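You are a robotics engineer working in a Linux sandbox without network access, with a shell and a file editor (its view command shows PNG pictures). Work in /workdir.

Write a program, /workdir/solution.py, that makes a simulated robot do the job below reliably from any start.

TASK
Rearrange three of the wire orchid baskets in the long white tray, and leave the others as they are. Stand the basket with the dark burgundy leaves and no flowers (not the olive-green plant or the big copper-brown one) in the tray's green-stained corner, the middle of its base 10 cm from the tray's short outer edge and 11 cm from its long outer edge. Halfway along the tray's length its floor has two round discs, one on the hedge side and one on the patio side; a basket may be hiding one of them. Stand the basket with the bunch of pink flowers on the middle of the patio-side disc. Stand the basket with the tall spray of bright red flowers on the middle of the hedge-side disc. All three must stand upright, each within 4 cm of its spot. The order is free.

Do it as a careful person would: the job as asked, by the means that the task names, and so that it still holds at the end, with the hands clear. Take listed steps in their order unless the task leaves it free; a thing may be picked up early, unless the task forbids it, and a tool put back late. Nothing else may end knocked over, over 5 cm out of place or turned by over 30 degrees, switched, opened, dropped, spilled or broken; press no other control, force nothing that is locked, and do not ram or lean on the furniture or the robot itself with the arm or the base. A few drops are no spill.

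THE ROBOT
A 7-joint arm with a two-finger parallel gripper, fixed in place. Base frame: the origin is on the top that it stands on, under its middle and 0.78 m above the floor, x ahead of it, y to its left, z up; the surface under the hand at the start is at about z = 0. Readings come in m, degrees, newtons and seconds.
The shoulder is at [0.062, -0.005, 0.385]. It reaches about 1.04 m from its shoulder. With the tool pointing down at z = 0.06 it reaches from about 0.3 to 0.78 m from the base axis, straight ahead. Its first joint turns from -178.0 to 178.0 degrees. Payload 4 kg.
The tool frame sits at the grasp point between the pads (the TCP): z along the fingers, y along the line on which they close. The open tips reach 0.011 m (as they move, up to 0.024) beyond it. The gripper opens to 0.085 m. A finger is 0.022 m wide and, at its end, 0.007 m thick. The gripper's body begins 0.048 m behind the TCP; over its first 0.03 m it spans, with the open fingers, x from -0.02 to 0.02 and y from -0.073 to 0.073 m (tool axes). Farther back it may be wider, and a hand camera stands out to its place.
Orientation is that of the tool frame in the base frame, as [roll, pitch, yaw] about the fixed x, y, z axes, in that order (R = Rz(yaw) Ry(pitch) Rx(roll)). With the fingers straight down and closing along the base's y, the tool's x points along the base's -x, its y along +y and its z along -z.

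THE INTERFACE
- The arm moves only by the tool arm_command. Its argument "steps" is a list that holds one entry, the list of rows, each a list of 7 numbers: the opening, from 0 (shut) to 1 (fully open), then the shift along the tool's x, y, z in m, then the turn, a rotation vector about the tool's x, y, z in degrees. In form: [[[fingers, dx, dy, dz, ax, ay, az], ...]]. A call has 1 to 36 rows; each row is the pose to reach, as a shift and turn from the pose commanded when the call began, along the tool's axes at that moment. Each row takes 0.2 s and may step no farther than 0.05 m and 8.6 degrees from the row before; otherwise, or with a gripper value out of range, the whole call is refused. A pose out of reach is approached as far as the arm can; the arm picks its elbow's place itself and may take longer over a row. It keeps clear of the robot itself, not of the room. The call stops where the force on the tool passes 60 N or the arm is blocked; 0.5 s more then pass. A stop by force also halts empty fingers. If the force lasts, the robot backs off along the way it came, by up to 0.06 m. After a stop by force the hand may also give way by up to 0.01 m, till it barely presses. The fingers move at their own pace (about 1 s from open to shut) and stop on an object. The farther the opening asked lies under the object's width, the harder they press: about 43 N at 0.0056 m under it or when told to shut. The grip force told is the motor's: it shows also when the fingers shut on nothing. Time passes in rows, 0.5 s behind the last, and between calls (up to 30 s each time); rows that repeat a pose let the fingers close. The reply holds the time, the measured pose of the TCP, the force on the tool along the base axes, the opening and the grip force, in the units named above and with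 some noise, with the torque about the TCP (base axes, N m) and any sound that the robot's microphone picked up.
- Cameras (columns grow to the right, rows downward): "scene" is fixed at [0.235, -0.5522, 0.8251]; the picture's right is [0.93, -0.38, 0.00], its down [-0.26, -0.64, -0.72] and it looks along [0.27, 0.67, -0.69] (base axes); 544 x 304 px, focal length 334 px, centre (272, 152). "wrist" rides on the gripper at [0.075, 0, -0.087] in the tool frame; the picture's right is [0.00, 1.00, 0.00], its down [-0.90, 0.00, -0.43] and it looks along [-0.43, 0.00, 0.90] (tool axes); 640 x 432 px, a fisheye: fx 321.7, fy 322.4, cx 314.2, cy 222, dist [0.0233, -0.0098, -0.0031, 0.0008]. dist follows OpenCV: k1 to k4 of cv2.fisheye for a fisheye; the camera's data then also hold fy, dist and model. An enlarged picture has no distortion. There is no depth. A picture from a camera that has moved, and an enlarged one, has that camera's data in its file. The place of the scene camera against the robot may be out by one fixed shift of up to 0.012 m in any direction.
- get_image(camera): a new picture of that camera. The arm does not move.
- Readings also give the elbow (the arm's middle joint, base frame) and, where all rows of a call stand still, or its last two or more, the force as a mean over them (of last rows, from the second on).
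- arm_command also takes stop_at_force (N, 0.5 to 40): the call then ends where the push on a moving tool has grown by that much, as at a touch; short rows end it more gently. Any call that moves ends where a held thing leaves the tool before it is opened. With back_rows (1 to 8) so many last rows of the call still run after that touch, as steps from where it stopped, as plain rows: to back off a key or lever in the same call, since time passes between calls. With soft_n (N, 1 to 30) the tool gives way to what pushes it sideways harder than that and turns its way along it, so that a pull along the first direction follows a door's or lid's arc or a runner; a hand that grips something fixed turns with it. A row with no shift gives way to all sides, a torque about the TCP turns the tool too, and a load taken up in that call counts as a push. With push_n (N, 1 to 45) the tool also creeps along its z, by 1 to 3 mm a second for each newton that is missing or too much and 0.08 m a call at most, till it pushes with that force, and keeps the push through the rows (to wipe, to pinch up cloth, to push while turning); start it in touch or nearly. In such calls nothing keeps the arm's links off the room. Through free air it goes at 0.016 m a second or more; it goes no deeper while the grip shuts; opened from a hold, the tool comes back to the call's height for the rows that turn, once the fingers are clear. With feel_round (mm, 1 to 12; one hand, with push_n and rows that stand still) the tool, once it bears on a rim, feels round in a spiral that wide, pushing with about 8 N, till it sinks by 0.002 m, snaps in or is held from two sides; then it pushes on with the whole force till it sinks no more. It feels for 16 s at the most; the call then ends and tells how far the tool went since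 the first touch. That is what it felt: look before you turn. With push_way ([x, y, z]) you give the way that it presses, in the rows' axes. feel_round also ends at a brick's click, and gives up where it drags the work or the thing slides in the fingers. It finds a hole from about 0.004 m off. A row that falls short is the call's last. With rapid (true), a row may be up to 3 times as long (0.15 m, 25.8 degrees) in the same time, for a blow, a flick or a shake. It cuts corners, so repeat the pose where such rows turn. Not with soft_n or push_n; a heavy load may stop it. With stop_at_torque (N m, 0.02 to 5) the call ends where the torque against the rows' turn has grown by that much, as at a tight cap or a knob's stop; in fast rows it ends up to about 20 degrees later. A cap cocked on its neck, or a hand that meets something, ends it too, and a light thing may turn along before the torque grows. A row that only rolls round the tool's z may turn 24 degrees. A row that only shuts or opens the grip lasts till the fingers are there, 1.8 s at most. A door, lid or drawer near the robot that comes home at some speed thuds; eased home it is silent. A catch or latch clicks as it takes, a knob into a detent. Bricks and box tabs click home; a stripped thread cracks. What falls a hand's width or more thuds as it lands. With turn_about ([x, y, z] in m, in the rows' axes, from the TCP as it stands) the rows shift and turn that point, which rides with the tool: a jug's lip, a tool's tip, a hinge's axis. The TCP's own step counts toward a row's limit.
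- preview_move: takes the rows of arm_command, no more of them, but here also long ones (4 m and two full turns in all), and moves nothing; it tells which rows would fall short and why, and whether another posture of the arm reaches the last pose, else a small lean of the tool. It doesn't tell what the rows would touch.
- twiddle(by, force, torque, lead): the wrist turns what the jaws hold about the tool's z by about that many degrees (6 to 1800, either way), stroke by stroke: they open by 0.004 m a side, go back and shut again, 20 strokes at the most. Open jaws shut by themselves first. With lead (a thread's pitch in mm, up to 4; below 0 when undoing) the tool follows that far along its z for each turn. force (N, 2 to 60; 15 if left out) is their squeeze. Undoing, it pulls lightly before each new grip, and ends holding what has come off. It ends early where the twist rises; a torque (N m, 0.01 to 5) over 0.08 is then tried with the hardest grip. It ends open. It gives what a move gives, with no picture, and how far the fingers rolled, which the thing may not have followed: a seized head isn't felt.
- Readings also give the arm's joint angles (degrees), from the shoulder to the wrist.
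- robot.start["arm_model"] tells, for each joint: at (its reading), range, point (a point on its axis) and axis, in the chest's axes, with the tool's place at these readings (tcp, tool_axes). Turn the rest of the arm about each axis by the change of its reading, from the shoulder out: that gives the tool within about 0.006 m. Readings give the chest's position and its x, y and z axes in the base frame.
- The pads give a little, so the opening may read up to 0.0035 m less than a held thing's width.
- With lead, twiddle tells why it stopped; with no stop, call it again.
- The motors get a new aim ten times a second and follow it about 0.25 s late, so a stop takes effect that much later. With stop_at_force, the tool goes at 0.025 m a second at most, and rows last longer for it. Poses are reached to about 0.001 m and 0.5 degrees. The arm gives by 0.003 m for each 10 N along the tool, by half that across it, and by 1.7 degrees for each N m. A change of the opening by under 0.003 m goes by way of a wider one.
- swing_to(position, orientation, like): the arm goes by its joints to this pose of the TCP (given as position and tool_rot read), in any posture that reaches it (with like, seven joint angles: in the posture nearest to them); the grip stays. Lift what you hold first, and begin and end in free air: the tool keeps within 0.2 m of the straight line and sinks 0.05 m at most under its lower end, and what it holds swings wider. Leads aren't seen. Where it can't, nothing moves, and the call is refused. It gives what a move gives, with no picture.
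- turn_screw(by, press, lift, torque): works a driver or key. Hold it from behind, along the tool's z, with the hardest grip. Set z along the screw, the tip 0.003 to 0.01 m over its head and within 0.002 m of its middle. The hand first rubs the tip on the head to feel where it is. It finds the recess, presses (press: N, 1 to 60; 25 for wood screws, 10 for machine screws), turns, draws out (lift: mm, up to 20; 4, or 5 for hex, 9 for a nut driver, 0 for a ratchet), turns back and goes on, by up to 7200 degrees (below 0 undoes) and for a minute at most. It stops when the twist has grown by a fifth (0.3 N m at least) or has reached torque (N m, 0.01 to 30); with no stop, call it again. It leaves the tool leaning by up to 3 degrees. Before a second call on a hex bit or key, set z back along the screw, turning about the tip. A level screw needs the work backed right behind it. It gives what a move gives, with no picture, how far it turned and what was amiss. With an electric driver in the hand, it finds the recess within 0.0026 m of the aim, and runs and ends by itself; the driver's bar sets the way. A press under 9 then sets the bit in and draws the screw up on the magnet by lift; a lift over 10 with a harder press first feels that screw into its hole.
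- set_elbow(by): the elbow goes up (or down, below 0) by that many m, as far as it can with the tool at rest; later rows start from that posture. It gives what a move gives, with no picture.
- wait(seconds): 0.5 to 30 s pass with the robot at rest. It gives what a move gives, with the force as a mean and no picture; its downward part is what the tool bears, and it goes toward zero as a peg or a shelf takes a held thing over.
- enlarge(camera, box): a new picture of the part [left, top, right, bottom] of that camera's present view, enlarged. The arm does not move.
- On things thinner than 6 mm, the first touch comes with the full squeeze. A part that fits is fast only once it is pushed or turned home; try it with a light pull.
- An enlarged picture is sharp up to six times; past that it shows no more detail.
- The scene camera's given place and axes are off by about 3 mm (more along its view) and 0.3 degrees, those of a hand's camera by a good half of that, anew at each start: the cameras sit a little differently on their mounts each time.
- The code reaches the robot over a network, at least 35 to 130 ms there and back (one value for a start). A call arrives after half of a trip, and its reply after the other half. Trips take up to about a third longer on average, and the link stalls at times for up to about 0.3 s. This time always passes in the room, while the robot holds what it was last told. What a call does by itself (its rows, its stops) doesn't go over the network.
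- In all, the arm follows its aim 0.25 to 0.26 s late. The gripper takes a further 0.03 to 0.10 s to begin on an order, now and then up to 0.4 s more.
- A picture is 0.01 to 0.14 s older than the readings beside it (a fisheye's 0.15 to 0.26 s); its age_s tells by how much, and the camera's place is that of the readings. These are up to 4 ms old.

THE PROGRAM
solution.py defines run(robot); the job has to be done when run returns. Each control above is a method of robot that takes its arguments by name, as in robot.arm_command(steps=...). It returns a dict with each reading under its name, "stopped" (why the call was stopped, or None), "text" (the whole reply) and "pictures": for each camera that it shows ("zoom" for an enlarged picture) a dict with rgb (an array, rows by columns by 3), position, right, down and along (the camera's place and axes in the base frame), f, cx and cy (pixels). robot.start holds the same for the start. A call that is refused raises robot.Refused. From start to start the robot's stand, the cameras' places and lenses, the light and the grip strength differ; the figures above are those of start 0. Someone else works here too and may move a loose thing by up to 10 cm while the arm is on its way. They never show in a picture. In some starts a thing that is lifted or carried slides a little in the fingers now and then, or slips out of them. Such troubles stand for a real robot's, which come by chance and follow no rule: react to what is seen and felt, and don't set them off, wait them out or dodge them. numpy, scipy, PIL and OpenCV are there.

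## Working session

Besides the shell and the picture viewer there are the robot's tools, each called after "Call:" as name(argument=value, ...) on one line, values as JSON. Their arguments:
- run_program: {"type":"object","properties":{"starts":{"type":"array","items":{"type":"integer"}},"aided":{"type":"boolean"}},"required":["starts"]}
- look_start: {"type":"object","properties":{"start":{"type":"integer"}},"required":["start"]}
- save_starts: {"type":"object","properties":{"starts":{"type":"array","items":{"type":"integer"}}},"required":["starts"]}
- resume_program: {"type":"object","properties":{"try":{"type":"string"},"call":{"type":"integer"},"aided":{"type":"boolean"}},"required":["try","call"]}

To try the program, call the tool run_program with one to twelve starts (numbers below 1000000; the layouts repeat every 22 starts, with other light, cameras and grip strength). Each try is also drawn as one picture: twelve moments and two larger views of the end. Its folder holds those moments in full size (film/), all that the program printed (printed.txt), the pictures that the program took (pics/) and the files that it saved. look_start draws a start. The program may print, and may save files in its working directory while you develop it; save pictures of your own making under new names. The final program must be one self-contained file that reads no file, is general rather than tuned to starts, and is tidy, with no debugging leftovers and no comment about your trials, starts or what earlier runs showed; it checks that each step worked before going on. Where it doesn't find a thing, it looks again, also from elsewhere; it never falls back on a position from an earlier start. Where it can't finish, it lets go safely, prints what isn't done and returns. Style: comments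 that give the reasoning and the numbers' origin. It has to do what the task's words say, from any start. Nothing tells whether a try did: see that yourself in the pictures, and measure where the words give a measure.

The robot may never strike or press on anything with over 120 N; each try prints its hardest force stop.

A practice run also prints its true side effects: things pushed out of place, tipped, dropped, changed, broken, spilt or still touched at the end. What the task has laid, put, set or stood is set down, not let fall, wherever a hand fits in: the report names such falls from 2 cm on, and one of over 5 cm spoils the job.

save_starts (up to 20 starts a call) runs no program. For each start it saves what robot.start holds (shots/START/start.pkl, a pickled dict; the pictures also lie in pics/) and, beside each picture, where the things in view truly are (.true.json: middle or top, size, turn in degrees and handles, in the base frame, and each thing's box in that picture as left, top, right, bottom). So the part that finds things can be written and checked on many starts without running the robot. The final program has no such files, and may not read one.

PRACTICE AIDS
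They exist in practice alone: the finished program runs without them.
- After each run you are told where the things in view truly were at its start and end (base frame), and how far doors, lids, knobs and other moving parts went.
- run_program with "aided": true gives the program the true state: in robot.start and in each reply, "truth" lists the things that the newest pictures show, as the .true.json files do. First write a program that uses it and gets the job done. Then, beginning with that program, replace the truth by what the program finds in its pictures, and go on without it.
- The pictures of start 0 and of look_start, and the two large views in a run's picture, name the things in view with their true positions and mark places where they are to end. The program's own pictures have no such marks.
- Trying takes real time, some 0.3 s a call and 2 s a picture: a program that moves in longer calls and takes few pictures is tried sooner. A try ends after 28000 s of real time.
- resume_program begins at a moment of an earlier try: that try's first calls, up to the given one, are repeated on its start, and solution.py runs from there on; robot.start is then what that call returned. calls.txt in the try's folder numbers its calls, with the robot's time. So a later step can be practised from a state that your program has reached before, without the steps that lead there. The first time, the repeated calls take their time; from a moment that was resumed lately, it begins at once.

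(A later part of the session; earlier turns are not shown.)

View /workdir/dev/b.png

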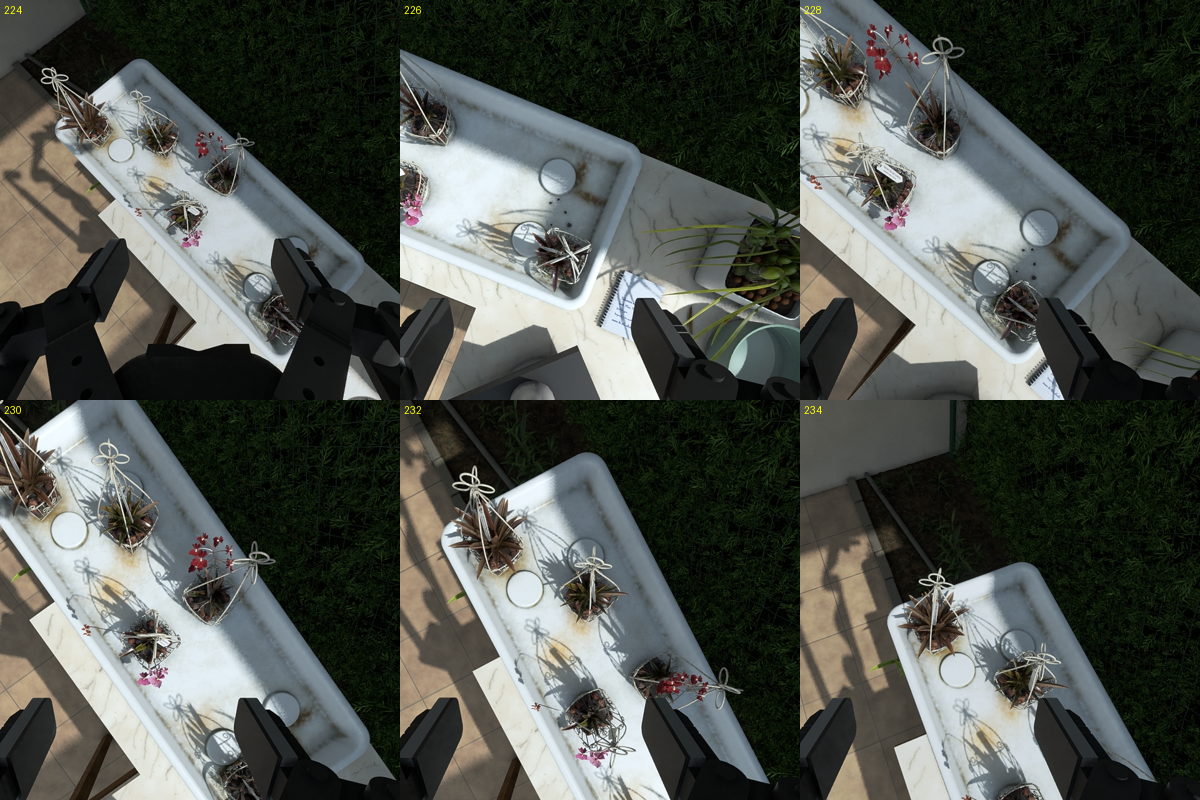

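Call:
run_program(starts=[2345,13579,24680,31415,55555,77123,123456,271828,400001,654321,808080,999983])

```text
start 2345: the program ran to its end; ended at 267 s after 185 calls; force stops 0; side effects: none; picture: runs/022_start2345/film.png
truly, at the start (base frame, m): burgundy orchid basket middle [0.598, 0.093, 0.143], turned -102.0 degrees; green tray corner top [0.315, -0.18, 0.005], turned -135.0 degrees; red velvet basket middle [0.825, 0.04, 0.134], turned -127.0 degrees; middle back tray disc top [0.713, -0.025, 0.014], turned -135.0 degrees; rose skirt basket middle [0.735, 0.243, 0.134], turned -132.0 degrees; middle front tray disc top [0.598, 0.093, 0.014], turned -135.0 degrees; dalmatian label middle [0.603, 0.122, 0.163], turned to -0.1 degrees (shut -35.0, open 50.0); rose skirt label middle [0.729, 0.22, 0.15], turned to -0.0 degrees (shut -35.0, open 50.0); burgundy orchid middle [0.579, 0.111, 0.103], turned -102.0 degrees
truly, at the end (base frame, m): burgundy orchid basket middle [0.312, -0.175, 0.134], turned -135.0 degrees; green tray corner top [0.315, -0.18, 0.005], turned -135.0 degrees; red velvet basket middle [0.713, -0.029, 0.143], turned -124.0 degrees; middle back tray disc top [0.713, -0.025, 0.014], turned -135.0 degrees; rose skirt basket middle [0.596, 0.09, 0.143], turned -132.0 degrees; red velvet label middle [0.721, -0.061, 0.159], turned to -1.4 degrees (shut -35.0, open 50.0); rose skirt label middle [0.59, 0.067, 0.159], turned to -0.9 degrees (shut -35.0, open 50.0); dalmatian label middle [0.33, -0.155, 0.154], turned to -2.3 degrees (shut -35.0, open 50.0); red velvet orchid middle [0.713, -0.017, 0.158], turned -124.0 degrees; rose skirt orchid middle [0.586, 0.113, 0.085], turned -132.0 degrees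; plant tray middle [0.666, 0.05, 0.028], turned -135.0 degrees; burgundy orchid middle [0.306, -0.149, 0.095], turned -134.0 degrees; golden fan label middle [0.832, 0.181, 0.15], turned to -0.1 degrees (shut -35.0, open 50.0); long orchid leaf middle [0.262, -0.391, 0.253], turned to -0.0 degrees (shut -60.0, open 70.0)
truly, parts that move: dalmatian label turns from -35 (shut) to 50 (open) degrees: -0.1 at the start, -2.3 to -0.1 on the way, -2.3 at the end; rose skirt label turns from -35 (shut) to 50 (open) degrees: -0 at the start, -0.9 to -0 on the way, -0.9 at the end; long orchid leaf turns from -60 (shut) to 70 (open) degrees: -0 at the start, -0 to -0 on the way, -0 at the end; long orchid leaf turns from -60 (shut) to 70 (open) degrees: -0 at the start, -0 to -0 on the way, -0 at the end; long orchid leaf turns from -60 (shut) to 70 (open) degrees: -0 at the start, -0 to -0 on the way, -0 at the end; long orchid leaf turns from -60 (shut) to 70 (open) degrees: -0 at the start, -0 to -0 on the way, -0 at the end; long orchid leaf turns from -60 (shut) to 70 (open) degrees: 0 at the start, 0 to 0 on the way, 0 at the end; long orchid leaf turns from -60 (shut) to 70 (open) degrees: 0 at the start, 0 to 0 on the way, 0 at the end
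All three stand upright; from their spots: burgundy 5 mm, pink 4 mm, red 2 mm

start 13579: the program ran to its end; ended at 276 s after 186 calls; force stops 0; side effects: none; picture: runs/022_start13579/film.png
truly, at the start (base frame, m): burgundy orchid basket middle [0.633, 0.128, 0.143], turned -102.0 degrees; green tray corner top [0.35, -0.145, 0.005], turned -135.0 degrees; red velvet basket middle [0.86, 0.076, 0.134], turned -127.0 degrees; middle back tray disc top [0.748, 0.01, 0.014], turned -135.0 degrees; rose skirt basket middle [0.771, 0.279, 0.134], turned -132.0 degrees; middle front tray disc top [0.633, 0.128, 0.014], turned -135.0 degrees; dalmatian label middle [0.638, 0.158, 0.163], turned to -0.1 degrees (shut -35.0, open 50.0); burgundy orchid middle [0.614, 0.146, 0.103], turned -102.0 degrees; plant tray middle [0.701, 0.085, 0.028], turned -135.0 degrees; red velvet label middle [0.865, 0.042, 0.15], turned to -0.1 degrees (shut -35.0, open 50.0); rose skirt label middle [0.765, 0.255, 0.15], turned to -0.0 degrees (shut -35.0, open 50.0); lava crumb middle [0.407, -0.189, 0.008], turned 75.0 degrees; red velvet orchid middle [0.861, 0.088, 0.149], turned -127.0 degrees; golden fan label middle [0.868, 0.216, 0.15], turned to -0.0 degrees (shut -35.0, open 50.0); lava stone middle [0.844, 0.206, 0.049], turned 2.0 degrees; rose skirt orchid middle [0.761, 0.302, 0.076], turned -132.0 degrees
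truly, at the end (base frame, m): burgundy orchid basket middle [0.349, -0.137, 0.135], turned -142.0 degrees; red velvet basket middle [0.746, 0.006, 0.143], turned -126.0 degrees; rose skirt basket middle [0.631, 0.126, 0.143], turned -132.0 degrees; middle front tray disc top [0.633, 0.128, 0.014], turned -135.0 degrees; red velvet label middle [0.752, -0.027, 0.159], turned to -0.8 degrees (shut -35.0, open 50.0); rose skirt label middle [0.625, 0.104, 0.159], turned to -0.9 degrees (shut -35.0, open 50.0); red velvet orchid middle [0.746, 0.018, 0.158], turned -126.0 degrees; rose skirt orchid middle [0.62, 0.149, 0.085], turned -132.0 degrees; plant tray middle [0.701, 0.085, 0.028], turned -135.0 degrees; burgundy orchid middle [0.347, -0.112, 0.098], turned -140.0 degrees; long orchid leaf middle [0.297, -0.356, 0.253], turned to -0.0 degrees (shut -60.0, open 70.0); golden fan label middle [0.868, 0.216, 0.15], turned to -0.0 degrees (shut -35.0, open 50.0)
truly, parts that move: dalmatian label turns from -35 (shut) to 50 (open) degrees: -0.1 at the start, -2 to -0.1 on the way, -1.3 at the end; red velvet label turns from -35 (shut) to 50 (open) degrees: -0.1 at the start, -0.8 to -0.1 on the way, -0.8 at the end; rose skirt label turns from -35 (shut) to 50 (open) degrees: -0 at the start, -0.9 to -0 on the way, -0.9 at the end; golden fan label turns from -35 (shut) to 50 (open) degrees: -0 at the start, -0 to -0 on the way, -0 at the end; long orchid leaf turns from -60 (shut) to 70 (open) degrees: -0 at the start, -0 to -0 on the way, -0 at the end; long orchid leaf turns from -60 (shut) to 70 (open) degrees: -0 at the start, -0 to -0 on the way, -0 at the end; long orchid leaf turns from -60 (shut) to 70 (open) degrees: -0 at the start, -0 to -0 on the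 way, -0 at the end; long orchid leaf turns from -60 (shut) to 70 (open) degrees: 0 at the start, 0 to 0 on the way, 0 at the end
All three stand upright; from their spots: burgundy 6 mm, pink 2 mm, red 2 mm

start 24680: the program ran to its end; ended at 283 s after 186 calls; force stops 0; side effects: none; picture: runs/022_start24680/film.png
truly, at the start (base frame, m): burgundy orchid basket middle [0.633, 0.128, 0.143], turned -102.0 degrees; green tray corner top [0.35, -0.145, 0.005], turned -135.0 degrees; red velvet basket middle [0.86, 0.076, 0.134], turned -127.0 degrees; middle back tray disc top [0.748, 0.01, 0.014], turned -135.0 degrees; rose skirt basket middle [0.771, 0.279, 0.134], turned -132.0 degrees; middle front tray disc top [0.633, 0.128, 0.014], turned -135.0 degrees; long orchid leaf middle [0.297, -0.356, 0.253], turned to -0.0 degrees (shut -60.0, open 70.0); long orchid leaf middle [0.281, -0.358, 0.219], turned to -0.0 degrees (shut -60.0, open 70.0); long orchid leaf middle [0.3, -0.457, 0.291], turned to 0.0 degrees (shut -60.0, open 70.0); long orchid leaf middle [0.25, -0.362, 0.223], turned to 0.0 degrees (shut -60.0, open 70.0); long orchid leaf middle [0.218, -0.344, 0.269], turned to -0.0 degrees (shut -60.0, open 70.0); long orchid leaf middle [0.263, -0.378, 0.187], turned to 0.0 degrees (shut -60.0, open 70.0); long orchid leaf middle [0.233, -0.374, 0.22], turned to 0.0 degrees (shut -60.0, open 70.0); long orchid leaf middle [0.261, -0.468, 0.276], turned to 0.1 degrees (shut -60.0, open 70.0); long orchid leaf middle [0.272, -0.453, 0.205], turned to 0.1 degrees (shut -60.0, open 70.0); long orchid leaf middle [0.29, -0.477, 0.199], turned to 0.1 degrees (shut -60.0, open 70.0)
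truly, at the end (base frame, m): burgundy orchid basket middle [0.346, -0.141, 0.134], turned -135.0 degrees; green tray corner top [0.35, -0.145, 0.005], turned -135.0 degrees; red velvet basket middle [0.748, 0.004, 0.143], turned -129.0 degrees; middle back tray disc top [0.748, 0.01, 0.014], turned -135.0 degrees; rose skirt basket middle [0.631, 0.127, 0.143], turned -132.0 degrees; middle front tray disc top [0.633, 0.128, 0.014], turned -135.0 degrees; red velvet label middle [0.752, -0.03, 0.159], turned to -0.7 degrees (shut -35.0, open 50.0); rose skirt label middle [0.625, 0.104, 0.159], turned to -0.9 degrees (shut -35.0, open 50.0); dalmatian label middle [0.365, -0.12, 0.153], turned to -1.9 degrees (shut -35.0, open 50.0); red velvet orchid middle [0.748, 0.015, 0.158], turned -128.0 degrees; rose skirt orchid middle [0.621, 0.15, 0.085], turned -132.0 degrees; plant tray middle [0.701, 0.085, 0.028], turned -135.0 degrees; burgundy orchid middle [0.341, -0.115, 0.094], turned -135.0 degrees; golden fan label middle [0.868, 0.216, 0.15], turned to -0.0 degrees (shut -35.0, open 50.0); long orchid leaf middle [0.297, -0.356, 0.253], turned to -0.0 degrees (shut -60.0, open 70.0)
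truly, parts that move: long orchid leaf turns from -60 (shut) to 70 (open) degrees: -0 at the start, -0 to -0 on the way, -0 at the end; long orchid leaf turns from -60 (shut) to 70 (open) degrees: -0 at the start, -0 to -0 on the way, -0 at the end; long orchid leaf turns from -60 (shut) to 70 (open) degrees: 0 at the start, 0 to 0 on the way, 0 at the end; long orchid leaf turns from -60 (shut) to 70 (open) degrees: 0 at the start, 0 to 0 on the way, 0 at the end; long orchid leaf turns from -60 (shut) to 70 (open) degrees: -0 at the start, -0 to -0 on the way, -0 at the end; long orchid leaf turns from -60 (shut) to 70 (open) degrees: 0 at the start, 0 to 0 on the way, 0 at the end; long orchid leaf turns from -60 (shut) to 70 (open) degrees: 0 at the start, 0 to 0 on the way, 0 at the end; long orchid leaf turns from -60 (shut) to 70 (open) degrees: 0.1 at the start, 0.1 to 0.1 on the way, 0.1 at the end
All three stand upright; from their spots: burgundy 3 mm, pink 1 mm, red 5 mm

start 31415: the program ran to its end; ended at 276 s after 186 calls; force stops 0; side effects: none; picture: runs/022_start31415/film.png
truly, at the start (base frame, m): burgundy orchid basket middle [0.633, 0.128, 0.143], turned -102.0 degrees; green tray corner top [0.35, -0.145, 0.005], turned -135.0 degrees; red velvet basket middle [0.86, 0.076, 0.134], turned -127.0 degrees; middle back tray disc top [0.748, 0.01, 0.014], turned -135.0 degrees; rose skirt basket middle [0.771, 0.279, 0.134], turned -132.0 degrees; middle front tray disc top [0.633, 0.128, 0.014], turned -135.0 degrees; dalmatian label middle [0.638, 0.158, 0.163], turned to -0.1 degrees (shut -35.0, open 50.0); burgundy orchid middle [0.614, 0.146, 0.103], turned -102.0 degrees; long orchid leaf middle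 [0.297, -0.356, 0.253], turned to -0.0 degrees (shut -60.0, open 70.0); long orchid leaf middle [0.281, -0.358, 0.219], turned to -0.0 degrees (shut -60.0, open 70.0); long orchid leaf middle [0.218, -0.344, 0.269], turned to -0.0 degrees (shut -60.0, open 70.0); long orchid leaf middle [0.25, -0.362, 0.223], turned to 0.0 degrees (shut -60.0, open 70.0); plant tray middle [0.701, 0.085, 0.028], turned -135.0 degrees
truly, at the end (base frame, m): burgundy orchid basket middle [0.347, -0.14, 0.134], turned -136.0 degrees; red velvet basket middle [0.747, 0.005, 0.143], turned -125.0 degrees; middle back tray disc top [0.748, 0.01, 0.014], turned -135.0 degrees; rose skirt basket middle [0.629, 0.128, 0.143], turned -132.0 degrees; middle front tray disc top [0.633, 0.128, 0.014], turned -135.0 degrees; red velvet label middle [0.753, -0.028, 0.159], turned to -0.9 degrees (shut -35.0, open 50.0); rose skirt label middle [0.624, 0.105, 0.158], turned to -1.2 degrees (shut -35.0, open 50.0); dalmatian label middle [0.366, -0.12, 0.153], turned to -1.9 degrees (shut -35.0, open 50.0); red velvet orchid middle [0.746, 0.017, 0.158], turned -123.0 degrees; rose skirt orchid middle [0.619, 0.151, 0.085], turned -132.0 degrees; plant tray middle [0.701, 0.085, 0.028], turned -135.0 degrees; burgundy orchid middle [0.342, -0.115, 0.094], turned -135.0 degrees; golden fan label middle [0.868, 0.216, 0.15], turned to -0.2 degrees (shut -35.0, open 50.0); long orchid leaf middle [0.297, -0.356, 0.253], turned to -0.0 degrees (shut -60.0, open 70.0)
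truly, parts that move: dalmatian label turns from -35 (shut) to 50 (open) degrees: -0.1 at the start, -1.9 to -0.1 on the way, -1.9 at the end; long orchid leaf turns from -60 (shut) to 70 (open) degrees: -0 at the start, -0 to -0 on the way, -0 at the end; long orchid leaf turns from -60 (shut) to 70 (open) degrees: -0 at the start, -0 to -0 on the way, -0 at the end; long orchid leaf turns from -60 (shut) to 70 (open) degrees: -0 at the start, -0 to -0 on the way, -0 at the end; long orchid leaf turns from -60 (shut) to 70 (open) degrees: 0 at the start, 0 to 0 on the way, 0 at the end; long orchid leaf turns from -60 (shut) to 70 (open) degrees: -0 at the start, -0 to -0 on the way, -0 at the end; long orchid leaf turns from -60 (shut) to 70 (open) degrees: 0 at the start, 0 to 0 on the way, 0 at the end; long orchid leaf turns from -60 (shut) to 70 (open) degrees: 0 at the start, 0 to 0 on the way, 0 at the end
All three stand upright; from their spots: burgundy 2 mm, pink 3 mm, red 3 mm

start 55555: the program did not end by itself; ended at 69 s after 42 calls; force stops 0; side effects: basket dalmatian is still touched; picture: runs/022_start55555/film.png
truly, at the start (base frame, m): burgundy orchid basket middle [0.633, 0.128, 0.143], turned -102.0 degrees; green tray corner top [0.35, -0.145, 0.005], turned -135.0 degrees; red velvet basket middle [0.86, 0.076, 0.134], turned -127.0 degrees; middle back tray disc top [0.748, 0.01, 0.014], turned -135.0 degrees; rose skirt basket middle [0.771, 0.279, 0.134], turned -132.0 degrees; middle front tray disc top [0.633, 0.128, 0.014], turned -135.0 degrees; dalmatian label middle [0.638, 0.157, 0.163], turned to -0.1 degrees (shut -35.0, open 50.0); rose skirt label middle [0.765, 0.255, 0.15], turned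 to -0.0 degrees (shut -35.0, open 50.0); burgundy orchid middle [0.614, 0.146, 0.103], turned -102.0 degrees; golden fan label middle [0.868, 0.216, 0.15], turned to -0.0 degrees (shut -35.0, open 50.0); plant tray middle [0.701, 0.085, 0.028], turned -135.0 degrees; red velvet label middle [0.865, 0.042, 0.15], turned to -0.1 degrees (shut -35.0, open 50.0); rose skirt orchid middle [0.761, 0.302, 0.076], turned -132.0 degrees; lava stone middle [0.844, 0.206, 0.049], turned 1.0 degrees; lava stone middle [0.855, 0.23, 0.05], turned -127.0 degrees; lava stone middle [0.865, 0.188, 0.049], turned 155.0 degrees
truly, at the end (base frame, m): burgundy orchid basket middle [0.461, -0.031, 0.156], turned -124.0 degrees; green tray corner top [0.35, -0.145, 0.005], turned -135.0 degrees; red velvet basket middle [0.86, 0.076, 0.134], turned -127.0 degrees; middle back tray disc top [0.748, 0.01, 0.014], turned -135.0 degrees; rose skirt basket middle [0.771, 0.279, 0.134], turned -132.0 degrees; middle front tray disc top [0.633, 0.128, 0.014], turned -135.0 degrees; dalmatian label middle [0.476, -0.008, 0.175], turned to -1.7 degrees (shut -35.0, open 50.0); burgundy orchid middle [0.451, -0.007, 0.116], turned -125.0 degrees; lava crumb middle [0.425, -0.149, 0.006], turned 145.0 degrees; lava crumb middle [0.474, -0.168, 0.007], turned -135.0 degrees; lava crumb middle [0.474, -0.189, 0.007], turned -65.0 degrees; lava crumb middle [0.439, -0.192, 0.007], turned 5.0 degrees; lava crumb middle [0.407, -0.189, 0.008], turned 75.0 degrees; plant tray middle [0.701, 0.085, 0.028], turned -135.0 degrees; long orchid leaf middle [0.297, -0.356, 0.253], turned to -0.0 degrees (shut -60.0, open 70.0); long orchid leaf middle [0.25, -0.362, 0.223], turned to 0.0 degrees (shut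 -60.0, open 70.0)
truly, parts that move: dalmatian label turns from -35 (shut) to 50 (open) degrees: -0.1 at the start, -1.7 to -0.1 on the way, -1.7 at the end; rose skirt label turns from -35 (shut) to 50 (open) degrees: -0 at the start, -0 to -0 on the way, -0 at the end; golden fan label turns from -35 (shut) to 50 (open) degrees: -0 at the start, -0 to -0 on the way, -0 at the end; red velvet label turns from -35 (shut) to 50 (open) degrees: -0.1 at the start, -0.1 to -0.1 on the way, -0.1 at the end; long orchid leaf turns from -60 (shut) to 70 (open) degrees: -0 at the start, -0 to -0 on the way, -0 at the end; long orchid leaf turns from -60 (shut) to 70 (open) degrees: -0 at the start, -0 to -0 on the way, -0 at the end; long orchid leaf turns from -60 (shut) to 70 (open) degrees: -0 at the start, -0 to -0 on the way, -0 at the end; long orchid leaf turns from -60 (shut) to 70 (open) degrees: 0 at the start, 0 to 0 on the way, 0 at the end

start 77123: the program ran to its end; ended at 327 s after 224 calls; force stops 0; side effects: none; picture: runs/022_start77123/film.png
truly, at the start (base frame, m): burgundy orchid basket middle [0.597, 0.093, 0.143], turned -102.0 degrees; green tray corner top [0.315, -0.18, 0.005], turned -135.0 degrees; red velvet basket middle [0.825, 0.041, 0.134], turned -127.0 degrees; middle back tray disc top [0.713, -0.025, 0.014], turned -135.0 degrees; rose skirt basket middle [0.735, 0.243, 0.134], turned -132.0 degrees; middle front tray disc top [0.597, 0.093, 0.014], turned -135.0 degrees; long orchid leaf middle [0.262, -0.391, 0.253], turned to -0.0 degrees (shut -60.0, open 70.0); long orchid leaf middle [0.264, -0.492, 0.291], turned to 0.0 degrees (shut -60.0, open 70.0); long orchid leaf middle [0.246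, -0.394, 0.219], turned to -0.0 degrees (shut -60.0, open 70.0); long orchid leaf middle [0.215, -0.397, 0.223], turned to 0.0 degrees (shut -60.0, open 70.0); long orchid leaf middle [0.183, -0.379, 0.269], turned to -0.0 degrees (shut -60.0, open 70.0); long orchid leaf middle [0.197, -0.462, 0.303], turned to -0.0 degrees (shut -60.0, open 70.0); long orchid leaf middle [0.226, -0.504, 0.276], turned to 0.1 degrees (shut -60.0, open 70.0); long orchid leaf middle [0.227, -0.413, 0.187], turned to 0.0 degrees (shut -60.0, open 70.0); long orchid leaf middle [0.197, -0.409, 0.22], turned to 0.0 degrees (shut -60.0, open 70.0); long orchid leaf middle [0.237, -0.488, 0.205], turned to 0.1 degrees (shut -60.0, open 70.0)
truly, at the end (base frame, m): burgundy orchid basket middle [0.311, -0.178, 0.134], turned -136.0 degrees; red velvet basket middle [0.713, -0.028, 0.143], turned -125.0 degrees; rose skirt basket middle [0.594, 0.091, 0.143], turned -132.0 degrees; middle front tray disc top [0.597, 0.093, 0.014], turned -135.0 degrees; red velvet label middle [0.719, -0.061, 0.159], turned to -1.0 degrees (shut -35.0, open 50.0); rose skirt label middle [0.589, 0.068, 0.159], turned to -0.8 degrees (shut -35.0, open 50.0); red velvet orchid middle [0.713, -0.017, 0.158], turned -125.0 degrees; rose skirt orchid middle [0.584, 0.114, 0.085], turned -132.0 degrees; plant tray middle [0.666, 0.05, 0.028], turned -135.0 degrees; burgundy orchid middle [0.306, -0.153, 0.094], turned -136.0 degrees; golden fan label middle [0.832, 0.181, 0.15], turned to -0.0 degrees (shut -35.0, open 50.0); long orchid leaf middle [0.262, -0.391, 0.253], turned to -0.0 degrees (shut -60.0, open 70.0)
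truly, parts that move: long orchid leaf turns from -60 (shut) to 70 (open) degrees: -0 at the start, -0 to -0 on the way, -0 at the end; long orchid leaf turns from -60 (shut) to 70 (open) degrees: 0 at the start, 0 to 0 on the way, 0 at the end; long orchid leaf turns from -60 (shut) to 70 (open) degrees: -0 at the start, -0 to -0 on the way, -0 at the end; long orchid leaf turns from -60 (shut) to 70 (open) degrees: 0 at the start, 0 to 0 on the way, 0 at the end; long orchid leaf turns from -60 (shut) to 70 (open) degrees: -0 at the start, -0 to -0 on the way, -0 at the end; long orchid leaf turns from -60 (shut) to 70 (open) degrees: -0 at the start, -0 to -0 on the way, -0 at the end; long orchid leaf turns from -60 (shut) to 70 (open) degrees: 0.1 at the start, 0.1 to 0.1 on the way, 0.1 at the end; long orchid leaf turns from -60 (shut) to 70 (open) degrees: 0 at the start, 0 to 0 on the way, 0 at the end
All three stand upright; from their spots: burgundy 2 mm, pink 3 mm, red 2 mm

start 123456: the program ran to its end; ended at 283 s after 186 calls; force stops 0; side effects: none; picture: runs/022_start123456/film.png
truly, at the start (base frame, m): burgundy orchid basket middle [0.633, 0.128, 0.143], turned -102.0 degrees; green tray corner top [0.35, -0.145, 0.005], turned -135.0 degrees; red velvet basket middle [0.86, 0.076, 0.134], turned -127.0 degrees; middle back tray disc top [0.748, 0.01, 0.014], turned -135.0 degrees; rose skirt basket middle [0.771, 0.279, 0.134], turned -132.0 degrees; middle front tray disc top [0.633, 0.128, 0.014], turned -135.0 degrees; dalmatian label middle [0.638, 0.157, 0.163], turned to -0.1 degrees (shut -35.0, open 50.0); burgundy orchid middle [0.614, 0.146, 0.103], turned -102.0 degrees; plant tray middle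 [0.701, 0.085, 0.028], turned -135.0 degrees; lava crumb middle [0.407, -0.189, 0.008], turned 75.0 degrees; rose skirt label middle [0.765, 0.255, 0.15], turned to -0.0 degrees (shut -35.0, open 50.0); long orchid leaf middle [0.297, -0.356, 0.253], turned to -0.0 degrees (shut -60.0, open 70.0); red velvet label middle [0.865, 0.042, 0.15], turned to -0.1 degrees (shut -35.0, open 50.0)
truly, at the end (base frame, m): burgundy orchid basket middle [0.348, -0.143, 0.134], turned -135.0 degrees; green tray corner top [0.35, -0.145, 0.005], turned -135.0 degrees; red velvet basket middle [0.748, 0.005, 0.143], turned -128.0 degrees; middle back tray disc top [0.748, 0.01, 0.014], turned -135.0 degrees; rose skirt basket middle [0.631, 0.125, 0.143], turned -131.0 degrees; red velvet label middle [0.753, -0.028, 0.159], turned to -0.7 degrees (shut -35.0, open 50.0); rose skirt label middle [0.626, 0.103, 0.158], turned to -1.1 degrees (shut -35.0, open 50.0); dalmatian label middle [0.366, -0.123, 0.153], turned to -2.4 degrees (shut -35.0, open 50.0); red velvet orchid middle [0.749, 0.017, 0.158], turned -127.0 degrees; rose skirt orchid middle [0.621, 0.148, 0.085], turned -131.0 degrees; plant tray middle [0.701, 0.085, 0.028], turned -135.0 degrees; golden fan label middle [0.868, 0.216, 0.15], turned to -0.0 degrees (shut -35.0, open 50.0); burgundy orchid middle [0.342, -0.117, 0.094], turned -135.0 degrees
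truly, parts that move: dalmatian label turns from -35 (shut) to 50 (open) degrees: -0.1 at the start, -2.4 to -0.1 on the way, -2.4 at the end; rose skirt label turns from -35 (shut) to 50 (open) degrees: -0 at the start, -1.1 to -0 on the way, -1.1 at the end; long orchid leaf turns from -60 (shut) to 70 (open) degrees: -0 at the start, -0 to -0 on the way, -0 at the end; red velvet label turns from -35 (shut) to 50 (open) degrees: -0.1 at the start, -0.7 to -0.1 on the way, -0.7 at the end; long orchid leaf turns from -60 (shut) to 70 (open) degrees: -0 at the start, -0 to -0 on the way, -0 at the end; long orchid leaf turns from -60 (shut) to 70 (open) degrees: -0 at the start, -0 to -0 on the way, -0 at the end; long orchid leaf turns from -60 (shut) to 70 (open) degrees: -0 at the start, -0 to -0 on the way, -0 at the end; long orchid leaf turns from -60 (shut) to 70 (open) degrees: -0 at the start, -0 to -0 on the way, -0 at the end
All three stand upright; from their spots: burgundy 4 mm, pink 2 mm, red 3 mm

start 271828: the program ran to its end; ended at 271 s after 186 calls; force stops 0; side effects: none; picture: runs/022_start271828/film.png
truly, at the start (base frame, m): burgundy orchid basket middle [0.633, 0.128, 0.143], turned -102.0 degrees; green tray corner top [0.35, -0.145, 0.005], turned -135.0 degrees; red velvet basket middle [0.86, 0.076, 0.134], turned -127.0 degrees; middle back tray disc top [0.748, 0.01, 0.014], turned -135.0 degrees; rose skirt basket middle [0.771, 0.279, 0.134], turned -132.0 degrees; middle front tray disc top [0.633, 0.128, 0.014], turned -135.0 degrees; dalmatian label middle [0.638, 0.157, 0.163], turned to -0.1 degrees (shut -35.0, open 50.0); burgundy orchid middle [0.614, 0.146, 0.103], turned -102.0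 degrees; plant tray middle [0.701, 0.085, 0.028], turned -135.0 degrees; rose skirt label middle [0.765, 0.255, 0.15], turned to -0.0 degrees (shut -35.0, open 50.0); lava crumb middle [0.407, -0.189, 0.008], turned 75.0 degrees; red velvet label middle [0.865, 0.042, 0.15], turned to -0.1 degrees (shut -35.0, open 50.0); golden fan label middle [0.868, 0.216, 0.15], turned to -0.0 degrees (shut -35.0, open 50.0)
truly, at the end (base frame, m): burgundy orchid basket middle [0.346, -0.142, 0.134], turned -137.0 degrees; red velvet basket middle [0.741, 0.007, 0.143], turned -123.0 degrees; middle back tray disc top [0.748, 0.01, 0.014], turned -135.0 degrees; rose skirt basket middle [0.633, 0.126, 0.143], turned -132.0 degrees; red velvet label middle [0.749, -0.026, 0.159], turned to -0.8 degrees (shut -35.0, open 50.0); rose skirt label middle [0.627, 0.103, 0.159], turned to -0.9 degrees (shut -35.0, open 50.0); dalmatian label middle [0.366, -0.123, 0.153], turned to -2.1 degrees (shut -35.0, open 50.0); red velvet orchid middle [0.741, 0.019, 0.158], turned -123.0 degrees; rose skirt orchid middle [0.623, 0.149, 0.085], turned -132.0 degrees; plant tray middle [0.701, 0.085, 0.028], turned -135.0 degrees; burgundy orchid middle [0.341, -0.117, 0.094], turned -137.0 degrees; golden fan label middle [0.868, 0.216, 0.15], turned to -0.2 degrees (shut -35.0, open 50.0); long orchid leaf middle [0.297, -0.356, 0.253], turned to -0.0 degrees (shut -60.0, open 70.0)
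truly, parts that move: dalmatian label turns from -35 (shut) to 50 (open) degrees: -0.1 at the start, -2.1 to -0.1 on the way, -2.1 at the end; rose skirt label turns from -35 (shut) to 50 (open) degrees: -0 at the start, -0.9 to -0 on the way, -0.9 at the end; red velvet label turns from -35 (shut) to 50 (open) degrees: -0.1 at the start, -0.8 to -0.1 on the way, -0.8 at the end; golden fan label turns from -35 (shut) to 50 (open) degrees: -0 at the start, -0.2 to -0 on the way, -0.2 at the end; long orchid leaf turns from -60 (shut) to 70 (open) degrees: -0 at the start, -0 to -0 on the way, -0 at the end; long orchid leaf turns from -60 (shut) to 70 (open) degrees: -0 at the start, -0 to -0 on the way, -0 at the end; long orchid leaf turns from -60 (shut) to 70 (open) degrees: -0 at the start, -0 to -0 on the way, -0 at the end; long orchid leaf turns from -60 (shut) to 70 (open) degrees: 0 at the start, 0 to 0 on the way, 0 at the end
All three stand upright; from their spots: burgundy 5 mm, pink 2 mm, red 6 mm

start 400001: the program ran to its end; ended at 271 s after 186 calls; force stops 0; side effects: none; picture: runs/022_start400001/film.png
truly, at the start (base frame, m): burgundy orchid basket middle [0.633, 0.128, 0.143], turned -102.0 degrees; green tray corner top [0.35, -0.145, 0.005], turned -135.0 degrees; red velvet basket middle [0.86, 0.076, 0.134], turned -127.0 degrees; middle back tray disc top [0.748, 0.01, 0.014], turned -135.0 degrees; rose skirt basket middle [0.771, 0.279, 0.134], turned -132.0 degrees; middle front tray disc top [0.633, 0.128, 0.014], turned -135.0 degrees; dalmatian label middle [0.638, 0.157, 0.163], turned to -0.1 degrees (shut -35.0, open 50.0)
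truly, at the end (base frame, m): burgundy orchid basket middle [0.348, -0.139, 0.134], turned -140.0 degrees; red velvet basket middle [0.752, 0.011, 0.143], turned -127.0 degrees; middle back tray disc top [0.748, 0.01, 0.014], turned -135.0 degrees; rose skirt basket middle [0.637, 0.127, 0.143], turned -125.0 degrees; middle front tray disc top [0.633, 0.128, 0.014], turned -135.0 degrees; red velvet label middle [0.757, -0.022, 0.159], turned to -0.6 degrees (shut -35.0, open 50.0); rose skirt label middle [0.634, 0.104, 0.158], turned to -1.0 degrees (shut -35.0, open 50.0); dalmatian label middle [0.369, -0.12, 0.153], turned to -2.0 degrees (shut -35.0, open 50.0); red velvet orchid middle [0.752, 0.023, 0.158], turned -127.0 degrees; rose skirt orchid middle [0.624, 0.15, 0.085], turned -125.0 degrees; plant tray middle [0.701, 0.085, 0.028], turned -135.0 degrees; golden fan label middle [0.868, 0.216, 0.15], turned to -0.0 degrees (shut -35.0, open 50.0); burgundy orchid middle [0.345, -0.114, 0.094], turned -139.0 degrees
truly, parts that move: dalmatian label turns from -35 (shut) to 50 (open) degrees: -0.1 at the start, -2 to -0.1 on the way, -2 at the end; long orchid leaf turns from -60 (shut) to 70 (open) degrees: -0 at the start, -0 to -0 on the way, -0 at the end; long orchid leaf turns from -60 (shut) to 70 (open) degrees: -0 at the start, -0 to -0 on the way, -0 at the end; long orchid leaf turns from -60 (shut) to 70 (open) degrees: -0 at the start, -0 to -0 on the way, -0 at the end; long orchid leaf turns from -60 (shut) to 70 (open) degrees: -0 at the start, -0 to -0 on the way, -0 at the end; long orchid leaf turns from -60 (shut) to 70 (open) degrees: 0 at the start, 0 to 0 on the way, 0 at the end; long orchid leaf turns from -60 (shut) to 70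 (open) degrees: 0 at the start, 0 to 0 on the way, 0 at the end; long orchid leaf turns from -60 (shut) to 70 (open) degrees: 0 at the start, 0 to 0 on the way, 0 at the end
All three stand upright; from their spots: burgundy 2 mm, pink 4 mm, red 4 mm

start 654321: the program ran to its end; ended at 280 s after 186 calls; force stops 0; side effects: none; picture: runs/022_start654321/film.png
truly, at the start (base frame, m): burgundy orchid basket middle [0.633, 0.128, 0.143], turned -102.0 degrees; green tray corner top [0.35, -0.145, 0.005], turned -135.0 degrees; red velvet basket middle [0.86, 0.076, 0.134], turned -127.0 degrees; middle back tray disc top [0.748, 0.01, 0.014], turned -135.0 degrees; rose skirt basket middle [0.771, 0.279, 0.134], turned -132.0 degrees; middle front tray disc top [0.633, 0.128, 0.014], turned -135.0 degrees; dalmatian label middle [0.638, 0.157, 0.163], turned to -0.1 degrees (shut -35.0, open 50.0); burgundy orchid middle [0.614, 0.146, 0.103], turned -102.0 degrees; rose skirt label middle [0.765, 0.255, 0.15], turned to -0.0 degrees (shut -35.0, open 50.0); plant tray middle [0.701, 0.085, 0.028], turned -135.0 degrees; rose skirt orchid middle [0.761, 0.302, 0.076], turned -132.0 degrees; golden fan label middle [0.868, 0.216, 0.15], turned to -0.0 degrees (shut -35.0, open 50.0)
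truly, at the end (base frame, m): burgundy orchid basket middle [0.35, -0.142, 0.134], turned -137.0 degrees; green tray corner top [0.35, -0.145, 0.005], turned -135.0 degrees; red velvet basket middle [0.744, 0.001, 0.143], turned -119.0 degrees; middle back tray disc top [0.748, 0.01, 0.014], turned -135.0 degrees; rose skirt basket middle [0.634, 0.125, 0.143], turned -132.0 degrees; middle front tray disc top [0.633, 0.128, 0.014], turned -135.0 degrees; red velvet label middle [0.754, -0.031, 0.159], turned to -1.3 degrees (shut -35.0, open 50.0); rose skirt label middle [0.628, 0.103, 0.159], turned to -0.8 degrees (shut -35.0, open 50.0); dalmatian label middle [0.37, -0.122, 0.153], turned to -2.1 degrees (shut -35.0, open 50.0); red velvet orchid middle [0.743, 0.013, 0.158], turned -119.0 degrees; rose skirt orchid middle [0.624, 0.149, 0.085], turned -132.0 degrees; plant tray middle [0.701, 0.085, 0.028], turned -135.0 degrees; burgundy orchid middle [0.345, -0.116, 0.094], turned -137.0 degrees; long orchid leaf middle [0.297, -0.356, 0.253], turned to -0.0 degrees (shut -60.0, open 70.0); golden fan label middle [0.868, 0.216, 0.15], turned to -0.0 degrees (shut -35.0, open 50.0)
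truly, parts that move: dalmatian label turns from -35 (shut) to 50 (open) degrees: -0.1 at the start, -2.1 to -0.1 on the way, -2.1 at the end; rose skirt label turns from -35 (shut) to 50 (open) degrees: -0 at the start, -0.8 to -0 on the way, -0.8 at the end; golden fan label turns from -35 (shut) to 50 (open) degrees: -0 at the start, -0 to -0 on the way, -0 at the end; long orchid leaf turns from -60 (shut) to 70 (open) degrees: -0 at the start, -0 to -0 on the way, -0 at the end; long orchid leaf turns from -60 (shut) to 70 (open) degrees: -0 at the start, -0 to -0 on the way, -0 at the end; long orchid leaf turns from -60 (shut) to 70 (open) degrees: -0 at the start, -0 to -0 on the way, -0 at the end; long orchid leaf turns from -60 (shut) to 70 (open) degrees: -0 at the start, -0 to -0 on the way, -0 at the end; long orchid leaf turns from -60 (shut) to 70 (open) degrees: 0 at the start, 0 to 0 on the way, 0 at the end
All three stand upright; from their spots: burgundy 1 mm, pink 1 mm, red 8 mm

start 808080: the program ran to its end; ended at 290 s after 186 calls; force stops 0; side effects: none; picture: runs/022_start808080/film.png
truly, at the start (base frame, m): burgundy orchid basket middle [0.633, 0.128, 0.143], turned -102.0 degrees; green tray corner top [0.35, -0.145, 0.005], turned -135.0 degrees; red velvet basket middle [0.86, 0.076, 0.134], turned -127.0 degrees; middle back tray disc top [0.748, 0.01, 0.014], turned -135.0 degrees; rose skirt basket middle [0.771, 0.279, 0.134], turned -132.0 degrees; middle front tray disc top [0.633, 0.128, 0.014], turned -135.0 degrees; dalmatian label middle [0.638, 0.158, 0.163], turned to -0.1 degrees (shut -35.0, open 50.0); burgundy orchid middle [0.614, 0.146, 0.103], turned -102.0 degrees; rose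 skirt label middle [0.765, 0.255, 0.15], turned to -0.0 degrees (shut -35.0, open 50.0); plant tray middle [0.701, 0.085, 0.028], turned -135.0 degrees
truly, at the end (base frame, m): burgundy orchid basket middle [0.348, -0.141, 0.134], turned -140.0 degrees; green tray corner top [0.35, -0.145, 0.005], turned -135.0 degrees; red velvet basket middle [0.746, 0.011, 0.143], turned -123.0 degrees; middle back tray disc top [0.748, 0.01, 0.014], turned -135.0 degrees; rose skirt basket middle [0.629, 0.127, 0.143], turned -132.0 degrees; middle front tray disc top [0.633, 0.128, 0.014], turned -135.0 degrees; red velvet label middle [0.754, -0.021, 0.159], turned to -1.0 degrees (shut -35.0, open 50.0); rose skirt label middle [0.623, 0.104, 0.159], turned to -0.7 degrees (shut -35.0, open 50.0); dalmatian label middle [0.368, -0.122, 0.153], turned to -2.2 degrees (shut -35.0, open 50.0); red velvet orchid middle [0.745, 0.024, 0.158], turned -122.0 degrees; rose skirt orchid middle [0.619, 0.15, 0.085], turned -132.0 degrees; plant tray middle [0.701, 0.085, 0.028], turned -135.0 degrees; burgundy orchid middle [0.344, -0.115, 0.094], turned -139.0 degrees; golden fan label middle [0.868, 0.216, 0.15], turned to -0.0 degrees (shut -35.0, open 50.0); long orchid leaf middle [0.297, -0.356, 0.253], turned to -0.0 degrees (shut -60.0, open 70.0)
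truly, parts that move: dalmatian label turns from -35 (shut) to 50 (open) degrees: -0.1 at the start, -2.2 to -0.1 on the way, -2.2 at the end; rose skirt label turns from -35 (shut) to 50 (open) degrees: -0 at the start, -0.7 to -0 on the way, -0.7 at the end; long orchid leaf turns from -60 (shut) to 70 (open) degrees: -0 at the start, -0 to -0 on the way, -0 at the end; long orchid leaf turns from -60 (shut) to 70 (open) degrees: -0 at the start, -0 to -0 on the way, -0 at the end; long orchid leaf turns from -60 (shut) to 70 (open) degrees: 0 at the start, 0 to 0 on the way, 0 at the end; long orchid leaf turns from -60 (shut) to 70 (open) degrees: 0 at the start, 0 to 0 on the way, 0 at the end; long orchid leaf turns from -60 (shut) to 70 (open) degrees: -0 at the start, -0 to -0 on the way, -0 at the end; long orchid leaf turns from -60 (shut) to 70 (open) degrees: 0 at the start, 0 to 0 on the way, 0 at the end
All three stand upright; from their spots: burgundy 0 mm, pink 1 mm, red 3 mm

start 999983: the program ran to its end; ended at 276 s after 189 calls; force stops 0; side effects: none; picture: runs/022_start999983/film.png
truly, at the start (base frame, m): burgundy orchid basket middle [0.597, 0.093, 0.143], turned -102.0 degrees; green tray corner top [0.315, -0.18, 0.005], turned -135.0 degrees; red velvet basket middle [0.825, 0.041, 0.134], turned -127.0 degrees; middle back tray disc top [0.713, -0.025, 0.014], turned -135.0 degrees; rose skirt basket middle [0.735, 0.243, 0.134], turned -132.0 degrees; dalmatian label middle [0.603, 0.122, 0.163], turned to -0.1 degrees (shut -35.0, open 50.0)
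truly, at the end (base frame, m): burgundy orchid basket middle [0.315, -0.178, 0.134], turned -135.0 degrees; green tray corner top [0.315, -0.18, 0.005], turned -135.0 degrees; red velvet basket middle [0.709, -0.027, 0.143], turned -126.0 degrees; middle back tray disc top [0.713, -0.025, 0.014], turned -135.0 degrees; rose skirt basket middle [0.595, 0.092, 0.143], turned -132.0 degrees; red velvet label middle [0.716, -0.059, 0.159], turned to -1.9 degrees (shut -35.0, open 50.0); rose skirt label middle [0.589, 0.07, 0.158], turned to -1.2 degrees (shut -35.0, open 50.0); red velvet orchid middle [0.71, -0.015, 0.158], turned -126.0 degrees; rose skirt orchid middle [0.584, 0.115, 0.085], turned -132.0 degrees; plant tray middle [0.666, 0.05, 0.028], turned -135.0 degrees; golden fan label middle [0.832, 0.181, 0.15], turned to -0.0 degrees (shut -35.0, open 50.0); burgundy orchid middle [0.31, -0.152, 0.095], turned -135.0 degrees
truly, parts that move: dalmatian label turns from -35 (shut) to 50 (open) degrees: -0.1 at the start, -2.7 to -0.1 on the way, -2.7 at the end; long orchid leaf turns from -60 (shut) to 70 (open) degrees: -0 at the start, -0 to -0 on the way, -0 at the end; long orchid leaf turns from -60 (shut) to 70 (open) degrees: -0 at the start, -0 to -0 on the way, -0 at the end; long orchid leaf turns from -60 (shut) to 70 (open) degrees: -0 at the start, -0 to -0 on the way, -0 at the end; long orchid leaf turns from -60 (shut) to 70 (open) degrees: -0 at the start, -0 to -0 on the way, -0 at the end; long orchid leaf turns from -60 (shut) to 70 (open) degrees: 0 at the start, 0 to 0 on the way, 0 at the end; long orchid leaf turns from -60 (shut) to 70 (open) degrees: 0 at the start, 0 to 0 on the way, 0 at the end; long orchid leaf turns from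 -60 (shut) to 70 (open) degrees: 0 at the start, 0 to 0 on the way, 0 at the end
All three stand upright; from their spots: burgundy 3 mm, pink 4 mm, red 5 mm
```

```bash
cd /workdir && ls -la --time-style=full-iso runs/022_start55555 && echo ---printed && cat runs/022_start55555/printed.txt && echo ---calls && tail -18 runs/022_start55555/calls.txt && ls -la --time-style=full-iso runs/022_start55555/pics | tail -14; echo; for d in runs/022_*; do echo $d $(stat -c %y $d/pics/000_scene.png | cut -c12-19) $(stat -c %y $d/calls.txt | cut -c12-19); done; free -m; nproc
```

```text
total 1796
drwxr-xr-x  4 agent agent    4096 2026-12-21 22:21:30.007379019 +0000 .
drwxr-xr-x 62 agent agent    4096 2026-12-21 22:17:59.227371754 +0000 ..
-rw-r--r--  1 agent agent     811 1970-01-01 00:00:00.000000000 +0000 calls.txt
drwxr-xr-x  2 agent agent    4096 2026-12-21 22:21:29.983379018 +0000 film
-rw-r--r--  1 agent agent 1767056 1970-01-01 00:00:00.000000000 +0000 film.png
drwxr-xr-x  2 agent agent    4096 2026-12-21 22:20:47.477849489 +0000 pics
-rw-r--r--  1 agent agent       0 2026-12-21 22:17:15.071370232 +0000 printed.txt
-rw-r--r--  1 agent agent   48549 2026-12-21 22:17:13.727482558 +0000 solution.py
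---printed
---calls
25 49.0 s arm_command
26 49.1 s enlarge
27 50.8 s arm_command
28 51.8 s wait
29 52.8 s arm_command
30 52.9 s enlarge
31 55.2 s wait
32 56.8 s arm_command
33 56.8 s enlarge
34 59.4 s wait
35 61.0 s arm_command
36 61.1 s enlarge
37 63.1 s wait
38 64.9 s arm_command
39 64.9 s enlarge
40 67.5 s wait
41 69.0 s arm_command
42 69.1 s enlarge
-rw-r--r-- 1 agent agent    201 1970-01-01 00:00:00.000000000 +0000 029_zoom.json
-rw-r--r-- 1 agent agent 507377 1970-01-01 00:00:00.000000000 +0000 029_zoom.png
-rw-r--r-- 1 agent agent    201 1970-01-01 00:00:00.000000000 +0000 032_zoom.json
-rw-r--r-- 1 agent agent 515370 1970-01-01 00:00:00.000000000 +0000 032_zoom.png
-rw-r--r-- 1 agent agent    201 1970-01-01 00:00:00.000000000 +0000 036_zoom.json
-rw-r--r-- 1 agent agent 528493 1970-01-01 00:00:00.000000000 +0000 036_zoom.png
-rw-r--r-- 1 agent agent    200 1970-01-01 00:00:00.000000000 +0000 040_zoom.json
-rw-r--r-- 1 agent agent 535020 1970-01-01 00:00:00.000000000 +0000 040_zoom.png
-rw-r--r-- 1 agent agent    201 1970-01-01 00:00:00.000000000 +0000 044_zoom.json
-rw-r--r-- 1 agent agent 531434 1970-01-01 00:00:00.000000000 +0000 044_zoom.png
-rw-r--r-- 1 agent agent    202 1970-01-01 00:00:00.000000000 +0000 047_zoom.json
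-rw-r--r-- 1 agent agent 538302 1970-01-01 00:00:00.000000000 +0000 047_zoom.png
-rw-r--r-- 1 agent agent    203 1970-01-01 00:00:00.000000000 +0000 051_zoom.json
-rw-r--r-- 1 agent agent 538353 1970-01-01 00:00:00.000000000 +0000 051_zoom.png

runs/022_start123456 00:00:00 00:00:00
runs/022_start13579 00:00:00 00:00:00
runs/022_start2345 00:00:00 00:00:00
runs/022_start24680 00:00:00 00:00:00
runs/022_start271828 00:00:00 00:00:00
runs/022_start31415 00:00:00 00:00:00
runs/022_start400001 00:00:00 00:00:00
runs/022_start55555 00:00:00 00:00:00
runs/022_start654321 00:00:00 00:00:00
runs/022_start77123 00:00:00 00:00:00
runs/022_start808080 00:00:00 00:00:00
runs/022_start999983 00:00:00 00:00:00
               total        used        free      shared  buff/cache   available
Mem:            3987         262        3829          13          38        3724
Swap:              0           0           0
2
```

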